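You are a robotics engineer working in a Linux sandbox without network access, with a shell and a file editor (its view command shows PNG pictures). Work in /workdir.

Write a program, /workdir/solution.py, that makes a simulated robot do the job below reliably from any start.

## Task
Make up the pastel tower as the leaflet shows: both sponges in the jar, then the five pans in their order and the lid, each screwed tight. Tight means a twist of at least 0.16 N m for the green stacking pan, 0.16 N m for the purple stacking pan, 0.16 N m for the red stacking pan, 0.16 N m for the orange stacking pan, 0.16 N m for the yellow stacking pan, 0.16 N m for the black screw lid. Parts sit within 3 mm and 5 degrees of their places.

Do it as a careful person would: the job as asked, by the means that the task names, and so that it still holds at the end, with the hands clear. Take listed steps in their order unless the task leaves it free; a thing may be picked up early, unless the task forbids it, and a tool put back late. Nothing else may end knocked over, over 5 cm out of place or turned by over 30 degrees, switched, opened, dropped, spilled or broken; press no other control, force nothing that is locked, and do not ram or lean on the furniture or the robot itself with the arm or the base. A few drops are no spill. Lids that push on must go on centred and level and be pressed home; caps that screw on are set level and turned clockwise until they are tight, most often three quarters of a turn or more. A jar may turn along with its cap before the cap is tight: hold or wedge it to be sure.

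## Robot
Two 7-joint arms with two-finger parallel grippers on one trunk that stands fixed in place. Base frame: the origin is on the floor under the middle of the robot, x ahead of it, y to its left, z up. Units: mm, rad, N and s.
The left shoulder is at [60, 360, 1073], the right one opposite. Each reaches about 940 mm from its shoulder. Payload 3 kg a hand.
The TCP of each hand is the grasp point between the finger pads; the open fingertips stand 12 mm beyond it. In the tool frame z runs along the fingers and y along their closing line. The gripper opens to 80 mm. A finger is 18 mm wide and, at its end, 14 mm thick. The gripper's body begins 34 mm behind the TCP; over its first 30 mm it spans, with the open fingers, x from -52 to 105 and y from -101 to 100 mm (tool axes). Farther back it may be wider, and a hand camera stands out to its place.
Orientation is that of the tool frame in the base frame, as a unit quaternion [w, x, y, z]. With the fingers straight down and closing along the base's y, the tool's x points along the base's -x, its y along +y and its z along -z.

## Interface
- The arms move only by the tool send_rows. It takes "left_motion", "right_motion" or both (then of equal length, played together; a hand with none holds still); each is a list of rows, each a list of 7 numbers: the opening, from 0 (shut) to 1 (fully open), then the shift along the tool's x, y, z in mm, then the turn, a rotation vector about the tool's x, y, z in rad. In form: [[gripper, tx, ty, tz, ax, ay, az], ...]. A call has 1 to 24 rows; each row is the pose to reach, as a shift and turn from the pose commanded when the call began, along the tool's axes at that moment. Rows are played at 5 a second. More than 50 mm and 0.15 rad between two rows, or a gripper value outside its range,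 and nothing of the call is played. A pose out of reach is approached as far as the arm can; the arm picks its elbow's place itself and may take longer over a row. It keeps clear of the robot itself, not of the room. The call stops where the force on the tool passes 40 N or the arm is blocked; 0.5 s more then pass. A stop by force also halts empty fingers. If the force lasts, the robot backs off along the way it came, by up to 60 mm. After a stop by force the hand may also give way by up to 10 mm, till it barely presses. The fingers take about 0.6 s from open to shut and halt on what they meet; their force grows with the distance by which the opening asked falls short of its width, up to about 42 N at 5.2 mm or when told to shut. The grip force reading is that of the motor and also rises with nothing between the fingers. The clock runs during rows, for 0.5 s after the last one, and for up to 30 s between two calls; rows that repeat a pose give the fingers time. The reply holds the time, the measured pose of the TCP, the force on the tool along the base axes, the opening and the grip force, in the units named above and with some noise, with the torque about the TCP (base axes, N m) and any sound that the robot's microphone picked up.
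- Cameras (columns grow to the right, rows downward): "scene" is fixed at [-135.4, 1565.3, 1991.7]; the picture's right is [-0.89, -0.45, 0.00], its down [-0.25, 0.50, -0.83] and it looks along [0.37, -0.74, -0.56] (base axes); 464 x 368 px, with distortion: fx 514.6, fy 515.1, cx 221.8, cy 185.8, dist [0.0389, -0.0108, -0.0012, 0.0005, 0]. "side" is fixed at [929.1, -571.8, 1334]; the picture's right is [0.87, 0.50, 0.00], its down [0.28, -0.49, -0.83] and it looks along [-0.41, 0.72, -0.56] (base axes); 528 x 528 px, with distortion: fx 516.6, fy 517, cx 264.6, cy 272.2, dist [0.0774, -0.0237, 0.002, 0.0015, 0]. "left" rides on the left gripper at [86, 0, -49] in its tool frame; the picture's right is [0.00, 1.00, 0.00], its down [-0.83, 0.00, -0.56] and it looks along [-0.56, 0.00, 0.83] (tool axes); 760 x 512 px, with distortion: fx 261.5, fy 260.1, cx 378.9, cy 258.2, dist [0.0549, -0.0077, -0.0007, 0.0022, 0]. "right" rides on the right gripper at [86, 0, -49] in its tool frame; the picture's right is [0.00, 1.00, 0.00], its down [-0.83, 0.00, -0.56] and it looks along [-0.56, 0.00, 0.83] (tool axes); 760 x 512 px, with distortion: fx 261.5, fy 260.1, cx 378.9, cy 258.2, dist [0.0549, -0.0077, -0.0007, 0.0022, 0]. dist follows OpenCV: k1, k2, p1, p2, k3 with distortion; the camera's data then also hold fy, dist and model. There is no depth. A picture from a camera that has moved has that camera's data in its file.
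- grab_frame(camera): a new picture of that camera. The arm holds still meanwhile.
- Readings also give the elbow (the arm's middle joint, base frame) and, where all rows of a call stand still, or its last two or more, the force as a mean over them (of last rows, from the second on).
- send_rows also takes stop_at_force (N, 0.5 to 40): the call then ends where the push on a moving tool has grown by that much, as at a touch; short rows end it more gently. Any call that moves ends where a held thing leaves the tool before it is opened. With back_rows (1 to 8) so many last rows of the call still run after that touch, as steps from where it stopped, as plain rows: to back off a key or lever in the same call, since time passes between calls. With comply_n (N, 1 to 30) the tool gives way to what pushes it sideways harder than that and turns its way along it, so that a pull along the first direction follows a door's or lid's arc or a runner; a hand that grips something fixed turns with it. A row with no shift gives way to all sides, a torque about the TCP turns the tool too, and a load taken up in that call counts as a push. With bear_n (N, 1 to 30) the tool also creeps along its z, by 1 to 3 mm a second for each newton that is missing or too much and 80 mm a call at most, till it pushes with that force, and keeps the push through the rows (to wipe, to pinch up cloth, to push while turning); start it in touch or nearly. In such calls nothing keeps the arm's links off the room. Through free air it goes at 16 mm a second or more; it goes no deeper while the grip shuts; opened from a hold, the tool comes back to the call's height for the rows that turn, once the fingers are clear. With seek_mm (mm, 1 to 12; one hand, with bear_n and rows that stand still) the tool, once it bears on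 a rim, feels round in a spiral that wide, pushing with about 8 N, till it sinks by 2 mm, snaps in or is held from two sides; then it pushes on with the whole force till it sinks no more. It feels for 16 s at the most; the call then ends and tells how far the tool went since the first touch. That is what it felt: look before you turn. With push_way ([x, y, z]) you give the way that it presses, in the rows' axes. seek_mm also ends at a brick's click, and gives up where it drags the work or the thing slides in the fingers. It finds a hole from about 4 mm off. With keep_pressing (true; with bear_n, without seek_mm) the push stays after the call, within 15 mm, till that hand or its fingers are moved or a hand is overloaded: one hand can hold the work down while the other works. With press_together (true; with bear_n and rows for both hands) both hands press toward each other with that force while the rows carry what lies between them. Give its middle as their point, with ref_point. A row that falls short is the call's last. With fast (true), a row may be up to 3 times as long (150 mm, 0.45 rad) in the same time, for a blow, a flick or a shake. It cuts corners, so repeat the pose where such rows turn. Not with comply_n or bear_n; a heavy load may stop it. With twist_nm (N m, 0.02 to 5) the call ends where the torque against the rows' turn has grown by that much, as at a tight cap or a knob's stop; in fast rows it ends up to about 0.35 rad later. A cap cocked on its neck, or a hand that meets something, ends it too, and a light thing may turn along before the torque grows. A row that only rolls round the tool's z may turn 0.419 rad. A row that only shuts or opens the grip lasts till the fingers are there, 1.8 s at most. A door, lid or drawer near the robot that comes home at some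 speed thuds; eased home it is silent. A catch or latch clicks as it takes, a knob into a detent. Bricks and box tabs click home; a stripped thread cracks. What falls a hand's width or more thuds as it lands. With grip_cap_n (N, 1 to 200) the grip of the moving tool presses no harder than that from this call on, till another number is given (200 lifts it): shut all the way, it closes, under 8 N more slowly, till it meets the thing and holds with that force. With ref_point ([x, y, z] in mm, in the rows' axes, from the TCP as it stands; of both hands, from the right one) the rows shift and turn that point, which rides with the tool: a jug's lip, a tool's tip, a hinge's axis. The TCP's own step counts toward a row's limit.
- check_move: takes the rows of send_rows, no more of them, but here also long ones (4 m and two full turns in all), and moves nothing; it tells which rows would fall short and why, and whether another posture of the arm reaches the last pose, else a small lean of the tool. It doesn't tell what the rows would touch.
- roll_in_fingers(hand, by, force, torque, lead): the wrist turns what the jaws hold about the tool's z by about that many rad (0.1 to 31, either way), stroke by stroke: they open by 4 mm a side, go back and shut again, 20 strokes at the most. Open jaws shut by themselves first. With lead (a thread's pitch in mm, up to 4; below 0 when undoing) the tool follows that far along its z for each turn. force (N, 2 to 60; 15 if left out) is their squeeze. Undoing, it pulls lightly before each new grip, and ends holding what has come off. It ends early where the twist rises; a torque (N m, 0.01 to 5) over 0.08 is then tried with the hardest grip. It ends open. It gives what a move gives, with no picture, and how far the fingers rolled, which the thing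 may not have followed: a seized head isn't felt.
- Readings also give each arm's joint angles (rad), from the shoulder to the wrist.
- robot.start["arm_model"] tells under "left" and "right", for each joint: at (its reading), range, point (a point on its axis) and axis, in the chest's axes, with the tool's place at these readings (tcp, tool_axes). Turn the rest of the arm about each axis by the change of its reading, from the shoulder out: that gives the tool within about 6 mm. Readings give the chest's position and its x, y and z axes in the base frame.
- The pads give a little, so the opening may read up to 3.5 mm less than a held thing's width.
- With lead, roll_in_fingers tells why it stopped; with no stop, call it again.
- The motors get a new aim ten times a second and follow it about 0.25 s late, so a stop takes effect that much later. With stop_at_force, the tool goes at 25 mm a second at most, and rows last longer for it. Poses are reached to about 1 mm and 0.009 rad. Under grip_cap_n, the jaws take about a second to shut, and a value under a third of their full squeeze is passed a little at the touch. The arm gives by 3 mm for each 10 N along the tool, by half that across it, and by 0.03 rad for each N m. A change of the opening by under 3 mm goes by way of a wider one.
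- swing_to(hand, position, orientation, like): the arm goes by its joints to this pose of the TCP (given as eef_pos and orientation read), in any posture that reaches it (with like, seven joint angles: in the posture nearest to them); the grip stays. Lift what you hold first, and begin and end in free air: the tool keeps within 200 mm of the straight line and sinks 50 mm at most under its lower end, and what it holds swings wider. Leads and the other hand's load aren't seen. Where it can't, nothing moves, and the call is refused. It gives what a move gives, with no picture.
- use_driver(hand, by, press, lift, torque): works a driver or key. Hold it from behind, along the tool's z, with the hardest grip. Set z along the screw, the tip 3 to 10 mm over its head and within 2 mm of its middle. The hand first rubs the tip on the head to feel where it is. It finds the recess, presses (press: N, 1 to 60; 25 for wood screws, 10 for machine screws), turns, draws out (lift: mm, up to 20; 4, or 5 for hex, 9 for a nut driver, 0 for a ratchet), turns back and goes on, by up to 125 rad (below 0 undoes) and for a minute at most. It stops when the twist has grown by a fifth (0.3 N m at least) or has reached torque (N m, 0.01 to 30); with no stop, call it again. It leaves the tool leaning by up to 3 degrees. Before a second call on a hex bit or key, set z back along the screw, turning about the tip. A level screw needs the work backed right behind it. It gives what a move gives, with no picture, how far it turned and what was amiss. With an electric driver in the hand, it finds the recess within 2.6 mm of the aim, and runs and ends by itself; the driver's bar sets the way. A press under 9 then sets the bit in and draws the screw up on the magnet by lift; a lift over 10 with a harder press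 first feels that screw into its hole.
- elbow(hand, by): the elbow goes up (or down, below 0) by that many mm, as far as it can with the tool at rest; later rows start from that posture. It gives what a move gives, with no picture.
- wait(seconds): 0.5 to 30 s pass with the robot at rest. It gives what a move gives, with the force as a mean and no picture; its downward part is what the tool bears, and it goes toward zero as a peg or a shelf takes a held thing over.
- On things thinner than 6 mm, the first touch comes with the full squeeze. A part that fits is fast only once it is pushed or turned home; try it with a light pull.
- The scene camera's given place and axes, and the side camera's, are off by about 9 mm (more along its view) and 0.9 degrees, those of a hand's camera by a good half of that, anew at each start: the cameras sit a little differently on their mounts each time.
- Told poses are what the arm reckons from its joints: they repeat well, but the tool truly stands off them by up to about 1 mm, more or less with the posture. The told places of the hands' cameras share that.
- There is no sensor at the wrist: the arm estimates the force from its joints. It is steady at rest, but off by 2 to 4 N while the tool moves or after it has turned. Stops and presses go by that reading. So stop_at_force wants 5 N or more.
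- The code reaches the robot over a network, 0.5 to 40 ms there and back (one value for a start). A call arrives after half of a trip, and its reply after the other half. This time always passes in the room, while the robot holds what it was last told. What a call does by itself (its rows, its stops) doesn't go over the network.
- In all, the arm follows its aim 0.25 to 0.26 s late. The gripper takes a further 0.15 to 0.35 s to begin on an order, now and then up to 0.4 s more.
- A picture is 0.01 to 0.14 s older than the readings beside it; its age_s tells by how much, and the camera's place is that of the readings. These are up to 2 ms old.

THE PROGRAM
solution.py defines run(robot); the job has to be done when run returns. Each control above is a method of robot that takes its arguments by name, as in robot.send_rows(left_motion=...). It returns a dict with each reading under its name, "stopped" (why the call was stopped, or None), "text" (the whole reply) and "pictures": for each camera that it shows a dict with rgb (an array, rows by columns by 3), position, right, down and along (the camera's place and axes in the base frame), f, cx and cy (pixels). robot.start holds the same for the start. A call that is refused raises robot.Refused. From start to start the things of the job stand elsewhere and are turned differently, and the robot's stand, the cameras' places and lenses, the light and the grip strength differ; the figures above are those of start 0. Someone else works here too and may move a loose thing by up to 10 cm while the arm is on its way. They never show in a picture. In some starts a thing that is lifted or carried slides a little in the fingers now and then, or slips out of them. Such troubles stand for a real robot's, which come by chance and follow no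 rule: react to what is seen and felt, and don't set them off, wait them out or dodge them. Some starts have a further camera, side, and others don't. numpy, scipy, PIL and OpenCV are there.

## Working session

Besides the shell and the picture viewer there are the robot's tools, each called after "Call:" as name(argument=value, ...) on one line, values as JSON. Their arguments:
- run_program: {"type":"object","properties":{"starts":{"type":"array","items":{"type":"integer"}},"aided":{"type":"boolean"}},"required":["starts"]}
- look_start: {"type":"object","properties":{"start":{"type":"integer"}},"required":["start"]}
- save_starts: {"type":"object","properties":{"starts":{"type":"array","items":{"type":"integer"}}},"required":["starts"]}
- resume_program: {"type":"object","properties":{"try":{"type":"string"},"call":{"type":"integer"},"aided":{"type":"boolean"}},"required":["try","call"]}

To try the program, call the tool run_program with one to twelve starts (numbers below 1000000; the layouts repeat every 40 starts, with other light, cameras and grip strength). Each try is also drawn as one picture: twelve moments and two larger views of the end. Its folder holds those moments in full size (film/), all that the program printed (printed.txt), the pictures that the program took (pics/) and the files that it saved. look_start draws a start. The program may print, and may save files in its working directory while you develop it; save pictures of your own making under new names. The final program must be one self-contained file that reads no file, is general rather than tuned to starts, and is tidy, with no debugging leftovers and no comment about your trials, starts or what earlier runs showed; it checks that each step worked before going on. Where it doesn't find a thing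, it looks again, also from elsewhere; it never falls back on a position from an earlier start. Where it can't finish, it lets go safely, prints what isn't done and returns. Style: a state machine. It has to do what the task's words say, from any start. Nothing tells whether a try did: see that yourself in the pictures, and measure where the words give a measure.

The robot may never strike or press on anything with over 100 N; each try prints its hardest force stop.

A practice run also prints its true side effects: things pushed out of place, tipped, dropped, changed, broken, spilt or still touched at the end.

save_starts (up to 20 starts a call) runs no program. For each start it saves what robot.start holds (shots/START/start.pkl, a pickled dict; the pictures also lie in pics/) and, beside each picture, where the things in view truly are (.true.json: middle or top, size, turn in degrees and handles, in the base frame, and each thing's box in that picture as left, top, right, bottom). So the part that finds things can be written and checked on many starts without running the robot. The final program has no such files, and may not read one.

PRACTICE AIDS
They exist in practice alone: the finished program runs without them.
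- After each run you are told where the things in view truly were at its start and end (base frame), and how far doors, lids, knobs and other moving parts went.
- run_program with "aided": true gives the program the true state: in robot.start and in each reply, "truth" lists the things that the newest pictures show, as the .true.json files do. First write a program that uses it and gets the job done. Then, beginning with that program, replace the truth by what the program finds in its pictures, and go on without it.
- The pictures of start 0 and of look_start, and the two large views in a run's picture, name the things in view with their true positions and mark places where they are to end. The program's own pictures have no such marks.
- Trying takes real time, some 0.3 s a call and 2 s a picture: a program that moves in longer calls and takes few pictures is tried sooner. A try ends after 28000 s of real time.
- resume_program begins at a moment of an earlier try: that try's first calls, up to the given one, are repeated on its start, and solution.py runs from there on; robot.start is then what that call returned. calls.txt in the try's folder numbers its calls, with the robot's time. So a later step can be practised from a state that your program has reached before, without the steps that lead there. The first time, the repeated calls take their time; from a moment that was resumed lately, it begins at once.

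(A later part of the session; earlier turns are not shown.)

```bash
cd /workdir && cat dev/harness.py build.sh
```

```text
# ======== development harness (never part of the final file)
import time as _time, pickle as _pickle, functools as _ft
np.set_printoptions(precision=1, suppress=True, linewidth=220)
_T0=_time.time(); _N=[0]; _LAST={}; _JOB=[None]; _STATE=['']; _TRUTH={}
_KN={'sponge jar':'jar','round tinting sponge':'sponge','black screw lid':'lid',**{k.name.split()[0]+' stacking pan':k.name for k in PANS}}
_LOG=open('log.txt','w')
def _log(*a): print(*a,file=_LOG,flush=True)
class _Budget(BaseException): pass
class _Proxy:
    def __init__(s,r): s._r=r; s.start=r.start; s.Refused=r.Refused
    def __getattr__(s,n):
        f=getattr(s._r,n)
        def g(**k):
            _N[0]+=1
            if _N[0]>1300 or _time.time()-_T0>2700: raise _Budget()
            rep=f(**k); _LAST.update(rep)
            h='left' if 'left_motion' in k or k.get('hand')=='left' else 'right'
            if n=='grab_frame':
                T=[(_KN[t['name']],t) for t in rep.get('truth') or [] if t['name'] in _KN]
                _TRUTH['now']=T
                if _SAVE: _pickle.dump(dict(pic=rep['pictures'][k['camera']],truth=rep.get('truth'),read={a:b for a,b in _LAST.items() if a not in('pictures','truth','text')},mount={a.name:a.camera.mount for a in _JOB[0].arms},colour={a.name:a.camera.table_colour for a in _JOB[0].arms}),open(f'{_N[0]:04d}_{_STATE[0]}.pkl','wb'))
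                p=np.array(_LAST[k['camera']+'_eef_pos'])
                _log(f'  {_N[0]} look',' | '.join(f"{a[:3]} {t['centre']} y{t['yaw']:.0f} t{t['tilt']}" for a,t in T if gap(t['centre'],p)<40))
            elif h+'_eef_pos' in rep:
                R=Rotation.from_quat(np.roll(rep[h+'_orientation'],-1)).as_matrix()
                x=[l for l in rep['text'].split('\n') if not l.startswith(('left_','right_','chest','time_s','right joints','left joints','stopped in','stops so far'))]
                _log(f"  {_N[0]} {h[0]} t{rep['time_s']:.1f} n{len(k.get(h+'_motion',[]))} {np.array(rep[h+'_eef_pos'])} y{np.degrees(np.arctan2(-R[0,1],R[1,1])):.0f} F{np.array(rep.get(h+'_mean force',rep[h+'_ft_force']))} Tz{rep[h+'_ft_torque'][2]} w{rep[h+'_gripper_width']} g{rep[h+'_grasp_force']}",(rep['stopped'] or '')[:130],str(x)[:200] if x else '')
            return rep
        return g
def _wrap(name):
    f=getattr(Job,name)
    @_ft.wraps(f)
    def g(self,*a,**k):
        _STATE[0]=name; gr=self.grasp
        _log(f'== {name} done={self.done} rt={_time.time()-_T0:.0f}', f'{gr.arm.name} {gr.part.kind.name} {gr.part.place} yaw{np.degrees(gr.yaw):.0f} tilt{gr.tilt} room{gr.room:.1f}' if gr and name=='pick' else '')
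        try: return f(self,*a,**k)
        except Setback as e: _log('!! SETBACK',e); raise
    setattr(Job,name,g)
for _n in _STATES:
    if hasattr(Job,_n): _wrap(_n)
_m=View.measure
def _measure(self,kind,guess,leeway=5.0):
    s=_m(self,kind,guess,leeway)
    if leeway!=6.0 and _JOB[0].arm and gap(guess,_JOB[0].arm.position)<30: _log(f'     fit {kind.name} {s.top[0]:.2f} {s.top[1]:.2f} {s.top[2]:.1f} swell {s.swell:.2f} sup {s.support:.2f}')
    return s
View.measure=_measure
def run(robot):
    job=Job(_Proxy(robot)); _JOB[0]=job
    _pre(job)
    try: job.run()
    except _Budget: print('BUDGET')
    print('calls',_N[0],'real',round(_time.time()-_T0))
#!/bin/bash
# ./build.sh final | dev [extra.py]
cd /workdir
cat src/a_head.py src/b_vision.py src/c_arm.py src/d_room.py src/e_job.py > /tmp/final.py
if [ "$1" = final ]; then cp /tmp/final.py solution.py; else
{ cat /tmp/final.py; echo "_SAVE=${SAVE:-False}"; echo "_STATES='survey calibrate choose pick move_tower put_aside bring drop_sponge count_sponges seat screw tighten recover search turn_over inspect finish'.split()"; echo "def _pre(job): pass"; cat dev/harness.py; [ -n "$2" ] && cat $2; } > solution.py; fi
python -m py_compile solution.py && wc -l solution.py
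```

Call:
run_program(starts=[11,0,27,7], aided=true)

```text
start 11: the program crashed; ended at 501 s after 302 calls; force stops 0; side effects: tower red is still touched; picture: runs/015_start11/film.png
truly, at the start (base frame, mm): sponge jar middle [563.0, 152.0, 757.0], turned 99.0 degrees; round tinting sponge middle [698.0, -153.0, 747.0], turned 23.0 degrees; round tinting sponge middle [625.0, 45.0, 747.0], turned -44.0 degrees; green stacking pan middle [722.0, -62.0, 750.0], turned 89.0 degrees; purple stacking pan middle [667.0, 139.0, 750.0], turned 6.0 degrees; red stacking pan middle [618.0, -215.0, 750.0], turned 64.0 degrees; orange stacking pan middle [724.0, 294.0, 750.0], turned 15.0 degrees; yellow stacking pan middle [615.0, -46.0, 750.0], turned -172.0 degrees; black screw lid middle [805.0, -90.0, 746.0], turned -172.0 degrees; small petal middle [592.0, 400.0, 772.0], turned 0.0 degrees; small petal middle [592.0, 450.0, 772.0], turned 0.0 degrees; small petal middle [592.0, 500.0, 772.0], turned 0.0 degrees; crepe leaf middle [714.0, 415.0, 770.0], turned 0.0 degrees; petal drying bar middle [578.0, 500.0, 750.0], turned -90.0 degrees; crepe leaf middle [714.0, 485.0, 770.0], turned 0.0 degrees; small petal middle [592.0, 550.0, 772.0], turned 0.0 degrees
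truly, at the end (base frame, mm): sponge jar middle [659.0, 20.0, 916.0], turned -125.0 degrees; round tinting sponge middle [659.0, 21.0, 924.0], turned 158.0 degrees; round tinting sponge middle [660.0, 20.0, 910.0], turned 84.0 degrees; green stacking pan middle [659.0, 20.0, 937.0], turned -127.0 degrees; purple stacking pan middle [659.0, 20.0, 951.0], turned -102.0 degrees; red stacking pan middle [659.0, 20.0, 967.0], turned -93.0 degrees; orange stacking pan middle [724.0, 294.0, 750.0], turned 15.0 degrees; yellow stacking pan middle [615.0, -46.0, 750.0], turned -172.0 degrees; black screw lid middle [805.0, -90.0, 746.0], turned -172.0 degrees; small petal middle [592.0, 450.0, 772.0], turned 0.0 degrees; small petal middle [592.0, 500.0, 772.0], turned 0.0 degrees; small petal middle [592.0, 400.0, 772.0], turned 0.0 degrees; small petal middle [592.0, 550.0, 772.0], turned 0.0 degrees; petal drying bar middle [578.0, 500.0, 750.0], turned -90.0 degrees; small petal middle [592.0, 600.0, 772.0], turned 0.0 degrees; leaflet middle [1017.0, 2.0, 873.0], turned -81.0 degrees
en afresh.
The purple pan has slid in the fingers; it is taken afresh.
Setback in screw: the right hand fell short of its pose
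Setback in recover: the right hand fell short of its pose
Setback in recover: the right hand fell short of its pose
Setback in recover: the right hand fell short of its pose
Setback in recover: the right hand fell short of its pose
Setback in recover: the right hand fell short of its pose
Setback in recover: the right hand fell short of its pose
Setback in recover: the right hand fell short of its pose
Setback in recover: the right hand fell short of its pose
Setback in recover: the right hand fell short of its pose
Setback in recover: the right hand fell short of its pose
Setback in recover: the right hand fell short of its pose
Setback in recover: the right hand fell short of its pose
Setback in recover: the right hand fell short of its pose
Setback in recover: the right hand fell short of its pose
Setback in recover: the right hand fell short of its pose
Setback in recover: the right hand fell short of its pose
Setback in recover: the right hand fell short of its pose
Setback in recover: the right hand fell short of its pose
Traceback (most recent call last):
  File "solution.py", line 1127, in run
    try: job.run()
         ~~~~~~~^^
  File "solution.py", line 611, in run
    state = state()
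  File "solution.py", line 1113, in g
    try: return f(self,*a,**k)
                ~^^^^^^^^^^^^^
  File "solution.py", line 1036, in recover
    self.put_down(self.plan_site() if part is self.tower else self.plan_spot(part))
    ~~~~~~~~~~~~~^^^^^^^^^^^^^^^^^^^^^^^^^^^^^^^^^^^^^^^^^^^^^^^^^^^^^^^^^^^^^^^^^^
  File "solution.py", line 766, in put_down
    self.carry(at(place, z + 9), np.clip(arm.yaw, least, most))
    ~~~~~~~~~~^^^^^^^^^^^^^^^^^^^^^^^^^^^^^^^^^^^^^^^^^^^^^^^^^
  File "solution.py", line 741, in carry
    room = self.hand_room([at(place, z) for z in heights], turned, arm.tilt, arm.width,
  File "solution.py", line 638, in hand_room
    return np.minimum(self.room_at(positions[..., None, :] + points, but, berth),
                                   ~~~~~~~~~~~~~~~~~~~~~~~~^~~~~~~~
ValueError: operands could not be broadcast together with shapes (1,0) (137,3)

start 0: the program crashed; ended at 739 s after 433 calls; force stops 0; side effects: tower lid is still touched; picture: runs/015_start0/film.png
truly, at the start (base frame, mm): sponge jar middle [683.0, -200.0, 757.0], turned -109.0 degrees; round tinting sponge middle [517.0, 8.0, 747.0], turned 89.0 degrees; round tinting sponge middle [772.0, 138.0, 747.0], turned 65.0 degrees; green stacking pan middle [797.0, -71.0, 750.0], turned -74.0 degrees; purple stacking pan middle [647.0, 72.0, 750.0], turned -175.0 degrees; red stacking pan middle [580.0, -143.0, 750.0], turned -175.0 degrees; orange stacking pan middle [668.0, 272.0, 750.0], turned 48.0 degrees; yellow stacking pan middle [571.0, 201.0, 750.0], turned 46.0 degrees; black screw lid middle [709.0, -69.0, 746.0], turned 31.0 degrees; small petal middle [542.0, 450.0, 772.0], turned 0.0 degrees; crepe leaf middle [664.0, 465.0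, 770.0], turned 0.0 degrees; small petal middle [542.0, 500.0, 772.0], turned 0.0 degrees; crepe leaf middle [664.0, 535.0, 770.0], turned 0.0 degrees; petal drying bar middle [638.0, 500.0, 750.0], turned -90.0 degrees; small petal middle [542.0, 550.0, 772.0], turned 0.0 degrees; petal drying bar middle [528.0, 550.0, 750.0], turned -90.0 degrees
truly, at the end (base frame, mm): sponge jar middle [717.0, -32.0, 886.0], turned 42.0 degrees; round tinting sponge middle [718.0, -32.0, 894.0], turned -121.0 degrees; round tinting sponge middle [718.0, -31.0, 880.0], turned -145.0 degrees; green stacking pan middle [717.0, -32.0, 907.0], turned 166.0 degrees; purple stacking pan middle [717.0, -32.0, 921.0], turned 91.0 degrees; red stacking pan middle [717.0, -32.0, 935.0], turned -156.0 degrees; orange stacking pan middle [717.0, -32.0, 949.0], turned 174.0 degrees; yellow stacking pan middle [717.0, -32.0, 963.0], turned -79.0 degrees; black screw lid middle [717.0, -32.0, 976.0], turned -147.0 degrees; small petal middle [542.0, 450.0, 772.0], turned 0.0 degrees; small petal middle [542.0, 500.0, 772.0], turned 0.0 degrees; small petal middle [542.0, 550.0, 772.0], turned 0.0 degrees; leaflet middle [963.0, 77.0, 873.0], turned -87.0 degrees; small petal middle [542.0, 600.0, 772.0], turned 0.0 degrees; petal drying bar middle [528.0, 550.0, 750.0], turned -90.0 degrees; small petal middle [542.0, 650.0, 772.0], turned 0.0 degrees
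it is taken afresh.
The sponge has slid in the fingers; it is taken afresh.
The sponge has slid in the fingers; it is taken afresh.
The sponge has slid in the fingers; it is taken afresh.
The sponge has slid in the fingers; it is taken afresh.
The green pan has slid in the fingers; it is taken afresh.
Setback in screw: the right hand fell short of its pose
Setback in recover: the right hand fell short of its pose
Setback in recover: the right hand fell short of its pose
Setback in recover: the right hand fell short of its pose
Setback in recover: the right hand fell short of its pose
Setback in recover: the right hand fell short of its pose
Setback in recover: the right hand fell short of its pose
Setback in recover: the right hand fell short of its pose
Setback in recover: the right hand fell short of its pose
Setback in recover: the right hand fell short of its pose
Setback in recover: the right hand fell short of its pose
Setback in recover: the right hand fell short of its pose
Setback in recover: the right hand fell short of its pose
Setback in recover: the right hand fell short of its pose
Setback in recover: the right hand fell short of its pose
Traceback (most recent call last):
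  File "solution.py", line 1127, in run
    try: job.run()
         ~~~~~~~^^
  File "solution.py", line 611, in run
    state = state()
  File "solution.py", line 1113, in g
    try: return f(self,*a,**k)
                ~^^^^^^^^^^^^^
  File "solution.py", line 1036, in recover
    self.put_down(self.plan_site() if part is self.tower else self.plan_spot(part))
    ~~~~~~~~~~~~~^^^^^^^^^^^^^^^^^^^^^^^^^^^^^^^^^^^^^^^^^^^^^^^^^^^^^^^^^^^^^^^^^^
  File "solution.py", line 766, in put_down
    self.carry(at(place, z + 9), np.clip(arm.yaw, least, most))
    ~~~~~~~~~~^^^^^^^^^^^^^^^^^^^^^^^^^^^^^^^^^^^^^^^^^^^^^^^^^
  File "solution.py", line 741, in carry
    room = self.hand_room([at(place, z) for z in heights], turned, arm.tilt, arm.width,
  File "solution.py", line 638, in hand_room
    return np.minimum(self.room_at(positions[..., None, :] + points, but, berth),
                                   ~~~~~~~~~~~~~~~~~~~~~~~~^~~~~~~~
ValueError: operands could not be broadcast together with shapes (1,0) (137,3)

start 27: the program ran to its end; ended at 830 s after 473 calls; force stops 0; side effects: none; picture: runs/015_start27/film.png
truly, at the start (base frame, mm): sponge jar middle [740.0, 105.0, 757.0], turned 32.0 degrees; round tinting sponge middle [619.0, 23.0, 747.0], turned -68.0 degrees; round tinting sponge middle [732.0, -62.0, 747.0], turned 178.0 degrees; green stacking pan middle [707.0, -220.0, 750.0], turned -79.0 degrees; purple stacking pan middle [643.0, -51.0, 750.0], turned -104.0 degrees; red stacking pan middle [612.0, -209.0, 750.0], turned 106.0 degrees; orange stacking pan middle [797.0, 276.0, 750.0], turned 52.0 degrees; yellow stacking pan middle [860.0, 10.0, 750.0], turned 161.0 degrees; black screw lid middle [817.0, -80.0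, 746.0], turned -52.0 degrees; small petal middle [642.0, 400.0, 772.0], turned 0.0 degrees; small petal middle [642.0, 450.0, 772.0], turned 0.0 degrees; small petal middle [642.0, 500.0, 772.0], turned 0.0 degrees; crepe leaf middle [764.0, 415.0, 770.0], turned 0.0 degrees; petal drying bar middle [628.0, 500.0, 750.0], turned -90.0 degrees; crepe leaf middle [764.0, 485.0, 770.0], turned 0.0 degrees; small petal middle [642.0, 550.0, 772.0], turned 0.0 degrees
truly, at the end (base frame, mm): sponge jar middle [645.0, 90.0, 757.0], turned 133.0 degrees; round tinting sponge middle [645.0, 92.0, 765.0], turned 33.0 degrees; round tinting sponge middle [644.0, 90.0, 751.0], turned -82.0 degrees; green stacking pan middle [645.0, 90.0, 778.0], turned 31.0 degrees; purple stacking pan middle [645.0, 90.0, 792.0], turned 118.0 degrees; red stacking pan middle [645.0, 90.0, 806.0], turned 74.0 degrees; orange stacking pan middle [645.0, 90.0, 820.0], turned 130.0 degrees; yellow stacking pan middle [645.0, 90.0, 834.0], turned -13.0 degrees; black screw lid middle [645.0, 90.0, 847.0], turned 126.0 degrees; small petal middle [642.0, 450.0, 772.0], turned 0.0 degrees; small petal middle [642.0, 500.0, 772.0], turned 0.0 degrees; small petal middle [642.0, 400.0, 772.0], turned 0.0 degrees; small petal middle [642.0, 550.0, 772.0], turned 0.0 degrees; petal drying bar middle [628.0, 500.0, 750.0], turned -90.0 degrees; small petal middle [642.0, 600.0, 772.0], turned 0.0 degrees; crepe leaf middle [764.0, 485.0, 770.0], turned 0.0 degrees
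The sponge has slid in the fingers; it is taken afresh.
The sponge has slid in the fingers; it is taken afresh.
The sponge has slid in the fingers; it is taken afresh.
Setback in pick: stopped in row 1 (left hand): the arm was blocked (forearm on something outside); the commanded pose is now the measured one
Setback in pick: the yellow pan is not in the hand
Setback in tighten: the tower is not where it was
Setback in tighten: the tower is not where it was
Setback in tighten: the right hand fell short of its pose
Setback in recover: the right hand fell short of its pose
Setback in recover: the right hand fell short of its pose
Setback in recover: the right hand fell short of its pose
Setback in recover: the right hand fell short of its pose
Setback in recover: the right hand fell short of its pose
Setback in recover: the right hand fell short of its pose
Setback in recover: the right hand fell short of its pose
Setback in recover: the right hand fell short of its pose
Setback in recover: the right hand fell short of its pose
Setback in recover: the right hand fell short of its pose
Setback in recover: the right hand fell short of its pose
Setback in recover: the right hand fell short of its pose
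Setback in recover: the right hand fell short of its pose
Setback in recover: the right hand fell short of its pose
Setback in recover: the right hand fell short of its pose
Setback in recover: the right hand fell short of its pose
Setback in recover: the right hand fell short of its pose
Not done: lid.
calls 473 real 899

start 7: the program ran to its end; ended at 743 s after 430 calls; force stops 21, the hardest at 56 N; side effects: tower lid is still touched; picture: runs/015_start7/film.png
truly, at the start (base frame, mm): sponge jar middle [652.0, -29.0, 757.0], turned -151.0 degrees; round tinting sponge middle [550.0, -52.0, 747.0], turned -62.0 degrees; round tinting sponge middle [410.0, -121.0, 747.0], turned -51.0 degrees; green stacking pan middle [557.0, -165.0, 750.0], turned -52.0 degrees; purple stacking pan middle [520.0, 249.0, 750.0], turned -140.0 degrees; red stacking pan middle [401.0, -16.0, 750.0], turned -112.0 degrees; orange stacking pan middle [518.0, 50.0, 750.0], turned 31.0 degrees; yellow stacking pan middle [669.0, 101.0, 750.0], turned 174.0 degrees; black screw lid middle [652.0, -177.0, 746.0], turned -76.0 degrees; crepe leaf middle [564.0, 415.0, 770.0], turned 0.0 degrees; leaflet middle [860.0, 92.0, 873.0], turned -102.0 degrees; small petal middle [442.0, 400.0, 772.0], turned 0.0 degrees; petal drying bar middle [538.0, 450.0, 750.0], turned -90.0 degrees; crepe leaf middle [564.0, 485.0, 770.0], turned 0.0 degrees; small petal middle [442.0, 450.0, 772.0], turned 0.0 degrees; small petal middle [442.0, 500.0, 772.0], turned 0.0 degrees
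truly, at the end (base frame, mm): sponge jar middle [557.0, -184.0, 757.0], turned 23.0 degrees; round tinting sponge middle [555.0, -185.0, 765.0], turned 107.0 degrees; round tinting sponge middle [554.0, -184.0, 751.0], turned 121.0 degrees; green stacking pan middle [557.0, -183.0, 778.0], turned 132.0 degrees; purple stacking pan middle [557.0, -183.0, 792.0], turned 151.0 degrees; red stacking pan middle [557.0, -183.0, 806.0], turned -72.0 degrees; orange stacking pan middle [557.0, -183.0, 820.0], turned -180.0 degrees; yellow stacking pan middle [557.0, -183.0, 834.0], turned 72.0 degrees; black screw lid middle [557.0, -183.0, 847.0], turned 113.0 degrees; small petal middle [442.0, 450.0, 772.0], turned 0.0 degrees; small petal middle [442.0, 400.0, 772.0], turned 0.0 degrees; small petal middle [442.0, 500.0, 772.0], turned 0.0 degrees; small petal middle [442.0, 550.0, 772.0], turned 0.0 degrees; petal drying bar middle [428.0, 500.0, 750.0], turned -90.0 degrees; small petal middle [442.0, 600.0, 772.0], turned 0.0 degrees; crepe leaf middle [564.0, 415.0, 770.0], turned 0.0 degrees
d its limit at 40 N (the readings are from after the stop); the commanded pose is now the measured one
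Setback in recover: stopped in row 6 (right hand): the force on the tool passed its limit at 40 N (the readings are from after the stop); the commanded pose is now the measured one
Setback in recover: stopped in row 6 (right hand): the force on the tool passed its limit at 40 N (the readings are from after the stop); the commanded pose is now the measured one
Setback in recover: stopped in row 7 (right hand): the force on the tool passed its limit at 56 N (the readings are from after the stop); the commanded pose is now the measured one
Setback in recover: stopped in row 7 (right hand): the force on the tool passed its limit at 40 N (the readings are from after the stop); the commanded pose is now the measured one
Setback in recover: stopped in row 6 (right hand): the force on the tool passed its limit at 40 N (the readings are from after the stop); the commanded pose is now the measured one
Setback in recover: stopped in row 7 (right hand): the force on the tool passed its limit at 40 N (the readings are from after the stop); the commanded pose is now the measured one
Setback in recover: stopped in row 6 (right hand): the force on the tool passed its limit at 40 N (the readings are from after the stop); the commanded pose is now the measured one
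Setback in recover: stopped in row 6 (right hand): the force on the tool passed its limit at 40 N (the readings are from after the stop); the commanded pose is now the measured one
Setback in recover: stopped in row 6 (right hand): the force on the tool passed its limit at 52 N (the readings are from after the stop); the commanded pose is now the measured one
Setback in recover: stopped in row 6 (right hand): the force on the tool passed its limit at 41 N (the readings are from after the stop); the commanded pose is now the measured one
Setback in recover: stopped in row 7 (right hand): the force on the tool passed its limit at 40 N (the readings are from after the stop); the commanded pose is now the measured one
Setback in recover: stopped in row 6 (right hand): the force on the tool passed its limit at 40 N (the readings are from after the stop); the commanded pose is now the measured one
The hand could not be parked: stopped in row 6 (right hand): the force on the tool passed its limit at 40 N (the readings are from after the stop); the commanded pose is now the measured one
Not done: lid.
calls 430 real 902
```

```bash
cd /workdir && cut -c1-210 runs/015_start11/log.txt | sed -n 1,215p
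```

```text
== survey done=0 rt=0 
  1 l t1.8 n6 [ 389.2  450.  1029.5] y-0 F[-0.3  0.8 -1.9] Tz0.02 w80.1 g0.0  
  2 r t4.1 n9 [ 389.5 -450.  1029.6] y0 F[ 0.4  0.4 -0.3] Tz-0.03 w80.1 g0.0  
  3 l t6.4 n9 [ 520.8  240.  1090. ] y-0 F[-2.4  0.8 -2.1] Tz0.13 w0.0 g19.4  
  4 look 
  5 l t8.4 n7 [ 639.8  200.6 1090.2] y28 F[-2.1  1.9 -1.7] Tz0.22 w80.1 g0.1  
  6 look 
  7 l t11.2 n11 [ 540.6   19.6 1059.9] y-28 F[ 0.5  0.8 -1. ] Tz0.08 w80.1 g0.0  
  8 look 
  9 l t13.8 n10 [ 500.6  329.5 1039.8] y-12 F[-0.9 -0.5 -2.4] Tz-0.03 w80.1 g0.1  
  10 look 
  11 l t19.4 n5 [ 389.9  450.5 1029.9] y0 F[ 0.1 -0.6 -1.3] Tz0.05 w80.1 g0.1  
  12 r t21.7 n9 [ 520.9 -239.6 1089.8] y0 F[-0.6 -0.1  0.9] Tz0.15 w0.0 g18.0  
  13 look 
  14 r t23.7 n7 [ 640.1 -201.1 1089.2] y-29 F[ 2.2 -1.6  0.8] Tz-0.22 w80.1 g0.0  
  15 look red [618.0, -215.0, 750.0] y64 t0
  16 r t26.5 n11 [ 540.6  -19.  1060.2] y29 F[-2.3 -0.7  1.6] Tz0.13 w80.1 g0.0  
  17 look 
  18 r t29.0 n10 [ 499.5 -330.4 1039.8] y11 F[-1.2 -0.7  0.8] Tz0.02 w80.1 g0.1  
  19 look 
== calibrate done=0 rt=68 
  20 r t47.0 n14 [721.3 -65.2 819.7] y-62 F[ 4.9 -1.6 -2.1] Tz0.0 w80.1 g0.1  
  21 look 
  22 r t47.8 n1 [721.7 -65.4 834.8] y-62 F[ 4.9 -1.9 -1.3] Tz-0.09 w80.1 g0.0  
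  23 r t51.1 n14 [721.9 -64.7 860.6] y24 F[-1.1  0.6 -0.1] Tz-0.07 w80.1 g0.1  
  24 look 
  25 r t54.9 n16 [721.7 -65.  821.1] y110 F[-6.6  1.7  2.2] Tz0.29 w80.1 g0.1  
  26 look 
  27 r t59.9 n18 [ 390.6 -450.7 1029.6] y-0 F[ 0.7 -1.3 -0.6] Tz-0.11 w80.1 g0.2  
  28 l t64.0 n18 [666.3 136.6 819.7] y-106 F[ 1.1 -0.7 -2.5] Tz0.05 w80.1 g0.1  
  29 look pur [667.0, 139.0, 750.0] y6 t0
  30 l t64.8 n1 [666.1 136.5 834.3] y-106 F[ 0.1 -2.7 -3.6] Tz-0.03 w80.1 g0.1  
  31 l t68.1 n14 [667.9 137.1 860.6] y-20 F[-0.1  1.7 -2.1] Tz-0.09 w80.1 g0.1  
  32 look pur [667.0, 139.0, 750.0] y6 t0
  33 l t71.9 n16 [667.4 137.1 820.9] y66 F[-0.9  3.2 -0.4] Tz0.07 w80.1 g0.0  
  34 look pur [667.0, 139.0, 750.0] y6 t0
== choose done=0 rt=109 
== pick done=0 rt=109 left jar [563.2 149.8] yaw-3 tilt0.0 room44.2
  35 l t73.8 n1 [667.5 137.4 835.6] y66 F[-0.1  2.2 -3.4] Tz-0.25 w80.1 g0.2  
  36 l t76.9 n13 [563.1 149.2 809.4] y-2 F[ 0.5  1.6 -2.2] Tz0.03 w80.1 g0.1  
  37 look jar [563.0, 152.0, 757.0] y99 t0
     fit jar 562.52 152.15 774.0 swell -0.13 sup 0.85
  38 l t78.2 n3 [562.7 152.4 793.8] y-3 F[-0.6  1.6 -1.2] Tz0.1 w69.9 g0.2  
  39 l t79.3 n3 [562.7 152.3 793.8] y-3 F[-1.2  0.4 -2.4] Tz0.09 w69.9 g0.0  
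  40 l t81.8 n10 [562.5 151.4 762.3] y-3 F[0.  2.4 1.9] Tz-0.01 w69.9 g0.0  
  41 l t83.2 n2 [562.4 151.4 762.3] y-3 F[0.2 2.8 2.6] Tz-0.04 w54.3 g24.4  
== move_tower done=0 rt=120 
  42 l t85.9 n11 [559.9  70.4 771.1] y-3 F[0.8 2.2 0.1] Tz-0.13 w54.3 g23.9  
  43 l t88.0 n8 [559.9  70.2 762.4] y-3 F[ 2.2 -0.8  1.5] Tz0.21 w54.3 g23.9 stopped in row 8 (left hand): the force on the tool changed by as much as was asked; the commanded pose now lies on the row's line 
  44 l t89.3 n2 [559.8  70.2 762.4] y-3 F[ 1.8 -0.8  1.6] Tz0.18 w66.3 g0.1  
  45 l t90.3 n2 [559.5  70.5 807.3] y-3 F[-0.6 -1.3 -0.2] Tz0.04 w66.3 g0.0  
== choose done=0 rt=128 
== pick done=0 rt=128 right sponge [ 698.3 -155.4] yaw-2 tilt0.0 room23.8
  46 l t93.6 n13 [ 390.3  447.6 1032.5] y-0 F[-0.2 -2.2  0.7] Tz-0.02 w66.3 g0.0  
  47 r t97.2 n15 [ 697.7 -155.   806.7] y-2 F[ 0.1 -0.4 -0.3] Tz-0.07 w80.1 g0.0  
  48 look spo [698.0, -153.0, 747.0] y23 t0
     fit sponge 698.50 -154.21 754.0 swell -0.01 sup 0.88
     fit sponge 698.50 -154.21 754.0 swell -0.01 sup 0.88
  49 r t98.7 n4 [ 698.2 -153.6  773.8] y-3 F[-0.  -1.   0.3] Tz0.04 w51.9 g0.1  
  50 r t99.8 n3 [ 699.  -154.9  773.9] y-2 F[ 0.3 -1.1 -0.5] Tz-0.03 w51.9 g0.0  
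  51 r t100.9 n3 [ 698.  -153.7  773.9] y-3 F[-0.7 -1.2 -0.7] Tz-0.01 w51.9 g0.0  
  52 r t102.7 n6 [ 698.6 -153.9  759.2] y-3 F[1.4 0.  0.6] Tz-0.01 w51.9 g0.0  
  53 r t104.6 n2 [ 698.6 -153.9  759.3] y-3 F[ 1.4 -0.   0.6] Tz0.0 w37.8 g9.6  
  54 look spo [698.0, -153.0, 747.0] y23 t0
     fit sponge 698.82 -154.04 754.0 swell -0.46 sup 0.89
== bring done=0 rt=144 
  55 r t109.5 n21 [559.9  69.8 845.9] y-3 F[ 1.1 -0.1  0.2] Tz0.11 w37.8 g8.9  
  56 look jar [560.0, 69.0, 757.0] y99 t0 | spo [559.0, 70.0, 834.0] y23 t1
     fit jar 560.12 68.82 774.0 swell 0.13 sup 0.85
     fit sponge 560.11 69.42 840.6 swell -1.06 sup 0.72
== put_aside done=0 rt=151 
  57 r t113.5 n17 [720.3  41.8 772.2] y-3 F[-0.8  0.4  7.3] Tz-0.03 w37.8 g8.8  
  58 r t114.9 n11 [720.5  40.8 772.4] y-3 F[1.2 0.4 1.4] Tz0.02 w37.8 g9.5 stopped in row 4 (right hand): the force on the tool changed by as much as was asked; the commanded pose now lies on the row's lin 
  59 r t116.2 n2 [719.8  41.2 772.4] y-3 F[2.  0.1 2.6] Tz-0.01 w49.5 g0.1  
  60 r t117.1 n2 [719.8  40.2 817. ] y-3 F[ 0.8 -0.5 -0.4] Tz-0.11 w49.8 g0.0  
== choose done=0 rt=159 
== pick done=0 rt=160 left sponge [720.5  40.8] yaw3 tilt0.0 room33.3
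  61 r t121.3 n17 [ 391.3 -452.  1027.5] y0 F[2.  1.  0.2] Tz-0.05 w49.8 g0.0  
  62 l t125.2 n17 [720.6  42.4 805.4] y3 F[-0.5 -1.4  1.2] Tz0.19 w80.1 g0.1  
  63 look spo [719.0, 41.0, 747.0] y23 t0
     fit sponge 720.46 40.76 754.0 swell -0.24 sup 0.80
     fit sponge 720.46 40.76 754.0 swell -0.24 sup 0.80
  64 l t126.7 n4 [720.2  40.8 774.4] y3 F[-0.  -3.1  1.7] Tz0.03 w51.9 g0.1  
  65 l t127.9 n6 [720.8  40.6 772.9] y3 F[-1.7  2.6 -0.5] Tz0.0 w51.9 g0.1 stopped in row 3 (left hand): the force on the tool changed by as much as was asked; the commanded pose now lies on the row's line 
!! SETBACK the fingers met something beside the sponge
== recover done=0 rt=168 
  66 l t128.8 n2 [721.   40.4 773.3] y3 F[-1.3  3.1  0.3] Tz-0.06 w51.9 g0.0  
  67 l t129.7 n2 [720.6  40.5 802.5] y3 F[-1.8  2.8 -1.2] Tz0.01 w51.9 g0.1  
== search done=0 rt=170 
  68 l t130.9 n3 [720.5  40.5 930.5] y3 F[-0.8  2.4  0.4] Tz0.0 w51.9 g0.0  
  69 l t133.6 n11 [ 520.   240.8 1089.6] y-0 F[-1.7  2.6  0. ] Tz0.19 w0.0 g19.0  
  70 look 
  71 l t135.6 n7 [ 639.9  199.7 1089.5] y28 F[-2.5  2.1  0.8] Tz0.19 w79.8 g0.0  
  72 look 
  73 l t138.4 n11 [ 541.2   20.  1060.3] y-28 F[-0.8  2.   0.9] Tz0.18 w79.8 g0.1  
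  74 look 
  75 l t140.9 n10 [ 501.   329.4 1040. ] y-12 F[-0.3  2.3  0.3] Tz0.09 w79.8 g0.1  
  76 look 
== calibrate done=0 rt=189 
== choose done=0 rt=189 
== pick done=0 rt=190 left sponge [624.9  41.9] yaw-1 tilt0.0 room19.0
  77 l t148.9 n13 [624.9  43.1 806.1] y-1 F[ 0.2  1.4 -0. ] Tz0.03 w79.8 g0.0  
  78 look spo [625.0, 45.0, 747.0] y-44 t0
     fit sponge 626.15 45.44 754.0 swell -0.34 sup 0.83
     fit sponge 626.15 45.44 754.0 swell -0.34 sup 0.83
  79 l t150.4 n4 [625.5  45.5 773.8] y-1 F[-2.2  2.7 -0.5] Tz0.02 w52.8 g0.0  
  80 l t151.6 n3 [626.4  45.5 773.6] y-1 F[-2.9  4.3 -0.5] Tz0.05 w52.8 g0.1  
  81 l t153.3 n6 [626.8  45.3 759.9] y-1 F[ 3.6 -3.1  1.3] Tz0.12 w52.8 g0.1  
  82 l t155.2 n2 [627.   45.1 759.4] y-1 F[ 3.  -2.5  0.6] Tz-0.01 w38.1 g8.8  
  83 look spo [625.0, 45.0, 747.0] y-44 t0
     fit sponge 626.42 45.30 754.0 swell -0.65 sup 0.67
== bring done=0 rt=201 
  84 l t158.1 n11 [558.2  67.8 845.4] y-1 F[ 2.  -1.9 -0.5] Tz-0.11 w38.1 g8.7  
  85 look jar [560.0, 69.0, 757.0] y99 t0 | spo [557.0, 67.0, 833.0] y-44 t0
     fit jar 560.20 69.38 774.0 swell -0.09 sup 0.89
     fit sponge 557.94 67.35 840.0 swell -0.85 sup 0.86
  86 l t159.7 n5 [561.1  69.3 797. ] y-1 F[ 2.4 -0.8  0.9] Tz0.09 w37.8 g8.8  
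== drop_sponge done=0 rt=208 
  87 l t161.8 n8 [561.1  68.9 788.5] y-1 F[ 0.3 -1.3  0.3] Tz0.03 w37.8 g9.7  
  88 l t163.2 n2 [561.1  68.9 788.5] y-1 F[ 0.  -1.2  0.3] Tz0.03 w49.8 g0.1  
  89 l t164.1 n2 [560.1  69.2 833. ] y-1 F[ 1.7 -1.3 -0.6] Tz-0.29 w49.8 g0.1  
== count_sponges done=0 rt=211 
  90 l t165.2 n3 [560.7  69.1 830.2] y-1 F[ 1.2 -2.4  0.1] Tz-0.05 w33.6 g0.0  
  91 look jar [560.0, 69.0, 757.0] y99 t0 | spo [560.0, 69.0, 751.0] y-52 t0
     fit jar 560.30 69.65 774.0 swell -0.03 sup 0.89
  92 l t166.7 n4 [560.6  69.8 796.5] y-1 F[ 0.7 -1.8  0.6] Tz-0.09 w2.7 g0.0  
  93 l t167.8 n3 [560.4  69.7 795.2] y-1 F[ 0.3 -2.6 -0. ] Tz-0.06 w0.0 g18.6  
  94 l t172.3 n20 [560.9  69.1 771.5] y-1 F[ 1.7  2.4 -0.2] Tz0.03 w0.0 g18.7 stopped in row 19 (left hand): the force on the tool changed by as much as was asked; the commanded pose now lies on the row's lin 
  95 l t173.7 n4 [560.3  70.9 833.6] y-1 F[0.7 2.9 0.3] Tz-0.14 w0.0 g19.1  
== choose done=1 rt=221 
== pick done=1 rt=221 left sponge [720.9  41.2] yaw-66 tilt0.0 room17.1
  96 l t176.9 n13 [720.5  40.  807.2] y-66 F[ 2.2  0.5 -0.1] Tz-0.01 w79.8 g0.1  
  97 look spo [719.0, 41.0, 747.0] y23 t0
     fit sponge 720.25 40.38 754.0 swell 0.28 sup 0.86
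     fit sponge 720.25 40.38 754.0 swell 0.28 sup 0.86
  98 l t178.4 n4 [720.5  41.3 774.1] y-66 F[2.  0.1 0.3] Tz-0.05 w56.1 g0.0  
  99 l t179.5 n3 [719.9  40.3 773.8] y-66 F[ 1.6  0.9 -0.5] Tz-0.11 w52.2 g0.0  
  100 l t180.7 n3 [719.9  40.2 773.8] y-66 F[ 2.4  0.1 -0.3] Tz-0.07 w52.2 g0.1  
  101 l t182.4 n6 [720.8  40.1 759.5] y-66 F[ 0.3 -0.4  0.6] Tz0.21 w52.2 g0.1  
  102 l t184.3 n2 [720.8  40.1 759.5] y-66 F[ 0.5 -0.4  0.2] Tz0.21 w38.4 g9.5  
  103 look spo [720.0, 41.0, 747.0] y23 t0
     fit sponge 720.63 39.57 754.0 swell 0.60 sup 0.90
== bring done=1 rt=231 
  104 l t188.0 n15 [559.3  68.9 845.7] y-66 F[ 0.   0.3 -0.9] Tz-0.04 w38.4 g9.3  
  105 look jar [560.0, 69.0, 757.0] y99 t0 | spo [559.0, 70.0, 834.0] y23 t0 | spo [559.0, 68.0, 751.0] y-52 t0
     fit jar 560.44 69.12 774.0 swell 0.00 sup 0.88
     fit sponge 558.89 69.38 840.2 swell -0.64 sup 0.86
== put_aside done=1 rt=236 
  106 l t191.9 n16 [599.9 220.6 768.2] y-66 F[-0.4 -1.3  1. ] Tz0.03 w38.4 g9.2  
  107 l t193.9 n8 [600.3 220.2 759. ] y-66 F[1.1 2.  0.2] Tz0.12 w38.4 g8.6 stopped in row 8 (left hand): the force on the tool changed by as much as was asked; the commanded pose now lies on the row's line 
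  108 l t195.3 n2 [600.3 220.2 759. ] y-66 F[ 1.1  2.1 -0.3] Tz0.12 w50.4 g0.0  
  109 l t196.2 n2 [600.2 221.2 803.8] y-66 F[ 1.5  0.9 -2.8] Tz0.0 w50.4 g0.0  
== choose done=1 rt=243 
== pick done=1 rt=243 left sponge [600.3 220.2] yaw-3 tilt0.0 room29.4
  110 l t197.0 n1 [599.7 220.3 834.5] y-66 F[ 2.7  1.  -3.7] Tz-0.01 w50.4 g0.0  
  111 l t200.2 n13 [600.2 221.1 807.6] y-3 F[-0.8  3.1 -0.2] Tz-0.05 w80.1 g0.0  
  112 look spo [599.0, 221.0, 747.0] y23 t0
     fit sponge 599.76 221.59 754.0 swell -0.31 sup 0.83
     fit sponge 599.76 221.59 754.0 swell -0.31 sup 0.83
  113 l t201.6 n4 [599.8 221.1 774.3] y-3 F[-1.1  3.3 -1.6] Tz-0.03 w60.0 g0.0  
  114 l t202.8 n3 [599.6 221.  774.2] y-3 F[-1.8  4.1 -2.2] Tz-0.02 w51.9 g0.0  
  115 l t203.9 n3 [600.  222.2 773.7] y-3 F[-1.1  3.4 -2.1] Tz0.02 w51.9 g0.0  
  116 l t205.6 n6 [600.3 221.8 758.6] y-3 F[ 1.5 -1.3  2.6] Tz0.15 w51.9 g0.1  
  117 l t207.7 n2 [600.3 221.8 758.7] y-3 F[ 1.6 -0.8  2.6] Tz0.14 w37.8 g9.9  
  118 look spo [599.0, 221.0, 747.0] y23 t0
     fit sponge 599.97 221.89 754.0 swell -0.71 sup 0.88
== bring done=1 rt=256 
  119 l t211.4 n15 [559.8  69.4 844.5] y-3 F[0.8 0.1 0.5] Tz-0.08 w37.5 g8.9  
  120 look jar [560.0, 69.0, 757.0] y99 t0 | spo [559.0, 69.0, 829.0] y22 t0 | spo [559.0, 68.0, 751.0] y-52 t0
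     fit jar 560.57 69.55 774.0 swell -0.05 sup 0.88
     fit sponge 555.65 69.97 839.8 swell -0.44 sup 0.60
== put_aside done=1 rt=261 
  121 l t215.3 n16 [599.1 220.5 768. ] y-3 F[ 1.1 -1.1  1.1] Tz0.16 w37.5 g9.1  
  122 l t217.2 n8 [599.4 220.  762.7] y-3 F[-0.9  1.3 -0.1] Tz-0.19 w37.5 g9.1 stopped in row 7 (left hand): the force on the tool changed by as much as was asked; the commanded pose now lies on the row's line 
  123 l t218.6 n2 [599.4 220.  762.7] y-3 F[-0.7  1.1  0.3] Tz-0.22 w49.5 g0.1  
  124 l t219.5 n2 [598.9 220.5 807.5] y-3 F[ 0.1 -0.5 -0.9] Tz-0.19 w49.5 g0.1  
== choose done=1 rt=268 
== pick done=1 rt=268 left sponge [599.4 220. ] yaw-3 tilt0.0 room29.6
  125 l t220.7 n3 [599.5 219.8 806.8] y-4 F[ 1.4 -0.   0.5] Tz-0.13 w80.1 g0.1  
  126 look spo [598.0, 220.0, 747.0] y22 t0
     fit sponge 598.97 219.64 754.0 swell -0.39 sup 0.86
     fit sponge 598.97 219.64 754.0 swell -0.39 sup 0.86
  127 l t222.1 n4 [599.1 220.1 774.2] y-3 F[-0.9  1.  -0.1] Tz-0.13 w61.2 g0.1  
  128 l t223.3 n3 [599.1 219.3 774.2] y-3 F[-1.3  1.8 -1.3] Tz-0.09 w53.4 g0.1  
  129 l t224.4 n3 [599.1 219.3 774.2] y-3 F[-1.3  1.7 -0.9] Tz-0.11 w53.4 g0.1  
  130 l t226.1 n6 [599.2 219.2 759.1] y-3 F[ 1.  -2.2  1.1] Tz0.04 w53.4 g0.1  
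  131 l t228.1 n2 [599.2 219.2 759.1] y-3 F[ 1.  -2.3  0.8] Tz0.03 w37.8 g9.0  
  132 look spo [598.0, 219.0, 747.0] y22 t0
     fit sponge 599.07 219.01 754.0 swell -0.66 sup 0.92
== bring done=1 rt=277 
  133 l t231.7 n15 [559.8  70.5 845.4] y-3 F[ 1.9 -2.6 -0.1] Tz-0.13 w37.8 g9.4  
  134 look jar [560.0, 69.0, 757.0] y99 t0 | spo [559.0, 70.0, 833.0] y22 t1 | spo [559.0, 68.0, 751.0] y-52 t0
     fit jar 560.49 69.39 774.0 swell -0.12 sup 0.88
     fit sponge 559.39 70.46 840.3 swell -1.08 sup 0.84
  135 l t233.4 n5 [561.2  69.4 797.1] y-3 F[ 2.  -1.4  0.9] Tz-0.09 w37.8 g9.6  
  136 l t234.5 n3 [560.2  69.4 797.3] y-3 F[ 1.2 -1.7  0.1] Tz-0.15 w37.8 g9.4  
  137 l t235.6 n3 [560.2  69.4 797.2] y-3 F[ 1.9 -2.  -0.3] Tz-0.12 w37.8 g9.2  
== drop_sponge done=1 rt=286 
  138 l t237.8 n8 [560.7  69.  787.6] y-3 F[-0.9  1.2  1.6] Tz0.1 w37.8 g8.5  
  139 l t239.5 n2 [560.7  69.  787.7] y-3 F[-0.7  1.1  2.3] Tz0.08 w49.8 g0.2  
  140 l t240.4 n2 [559.7  68.8 832.1] y-3 F[0.4 0.7 0.4] Tz-0.08 w49.8 g0.1  
== count_sponges done=1 rt=291 
  141 l t241.6 n3 [561.2  69.6 829.9] y-3 F[ 1.2 -0.2  1.9] Tz0.07 w33.6 g0.1  
  142 look jar [560.0, 69.0, 757.0] y99 t0 | spo [560.0, 68.0, 765.0] y22 t0 | spo [559.0, 68.0, 751.0] y-52 t0
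     fit jar 560.30 69.59 774.0 swell -0.02 sup 0.93
  143 l t243.2 n4 [560.2  69.3 796.6] y-3 F[-0.7 -0.2  0.8] Tz0.05 w0.0 g18.7  
  144 l t244.3 n3 [560.5  69.7 796.3] y-3 F[0.  0.8 2.3] Tz0.05 w0.0 g18.8  
  145 l t247.0 n12 [561.3  69.6 785.1] y-3 F[ 0.9 -1.   1.9] Tz0.1 w0.0 g18.9 stopped in row 11 (left hand): the force on the tool changed by as much as was asked; the commanded pose now lies on the row's lin 
  146 l t248.1 n3 [558.9  70.3 833.8] y-3 F[ 0.1 -1.8 -0.6] Tz0.0 w0.0 g18.1  
== choose done=2 rt=297 
== pick done=2 rt=297 right green pan [732.4 -10.2] yaw119 tilt0.0 room29.3
  147 l t252.1 n13 [ 392.2  449.2 1029.8] y-0 F[-1.8 -2.1 -1.7] Tz-0.1 w0.0 g18.6  
  148 r t256.6 n20 [732.1 -10.6 799.9] y119 F[-6.7  2.7  2.9] Tz0.17 w79.8 g0.0  
  149 look gre [732.0, -10.0, 750.0] y91 t0
     fit green pan 731.88 -10.02 759.7 swell -0.19 sup 1.00
```

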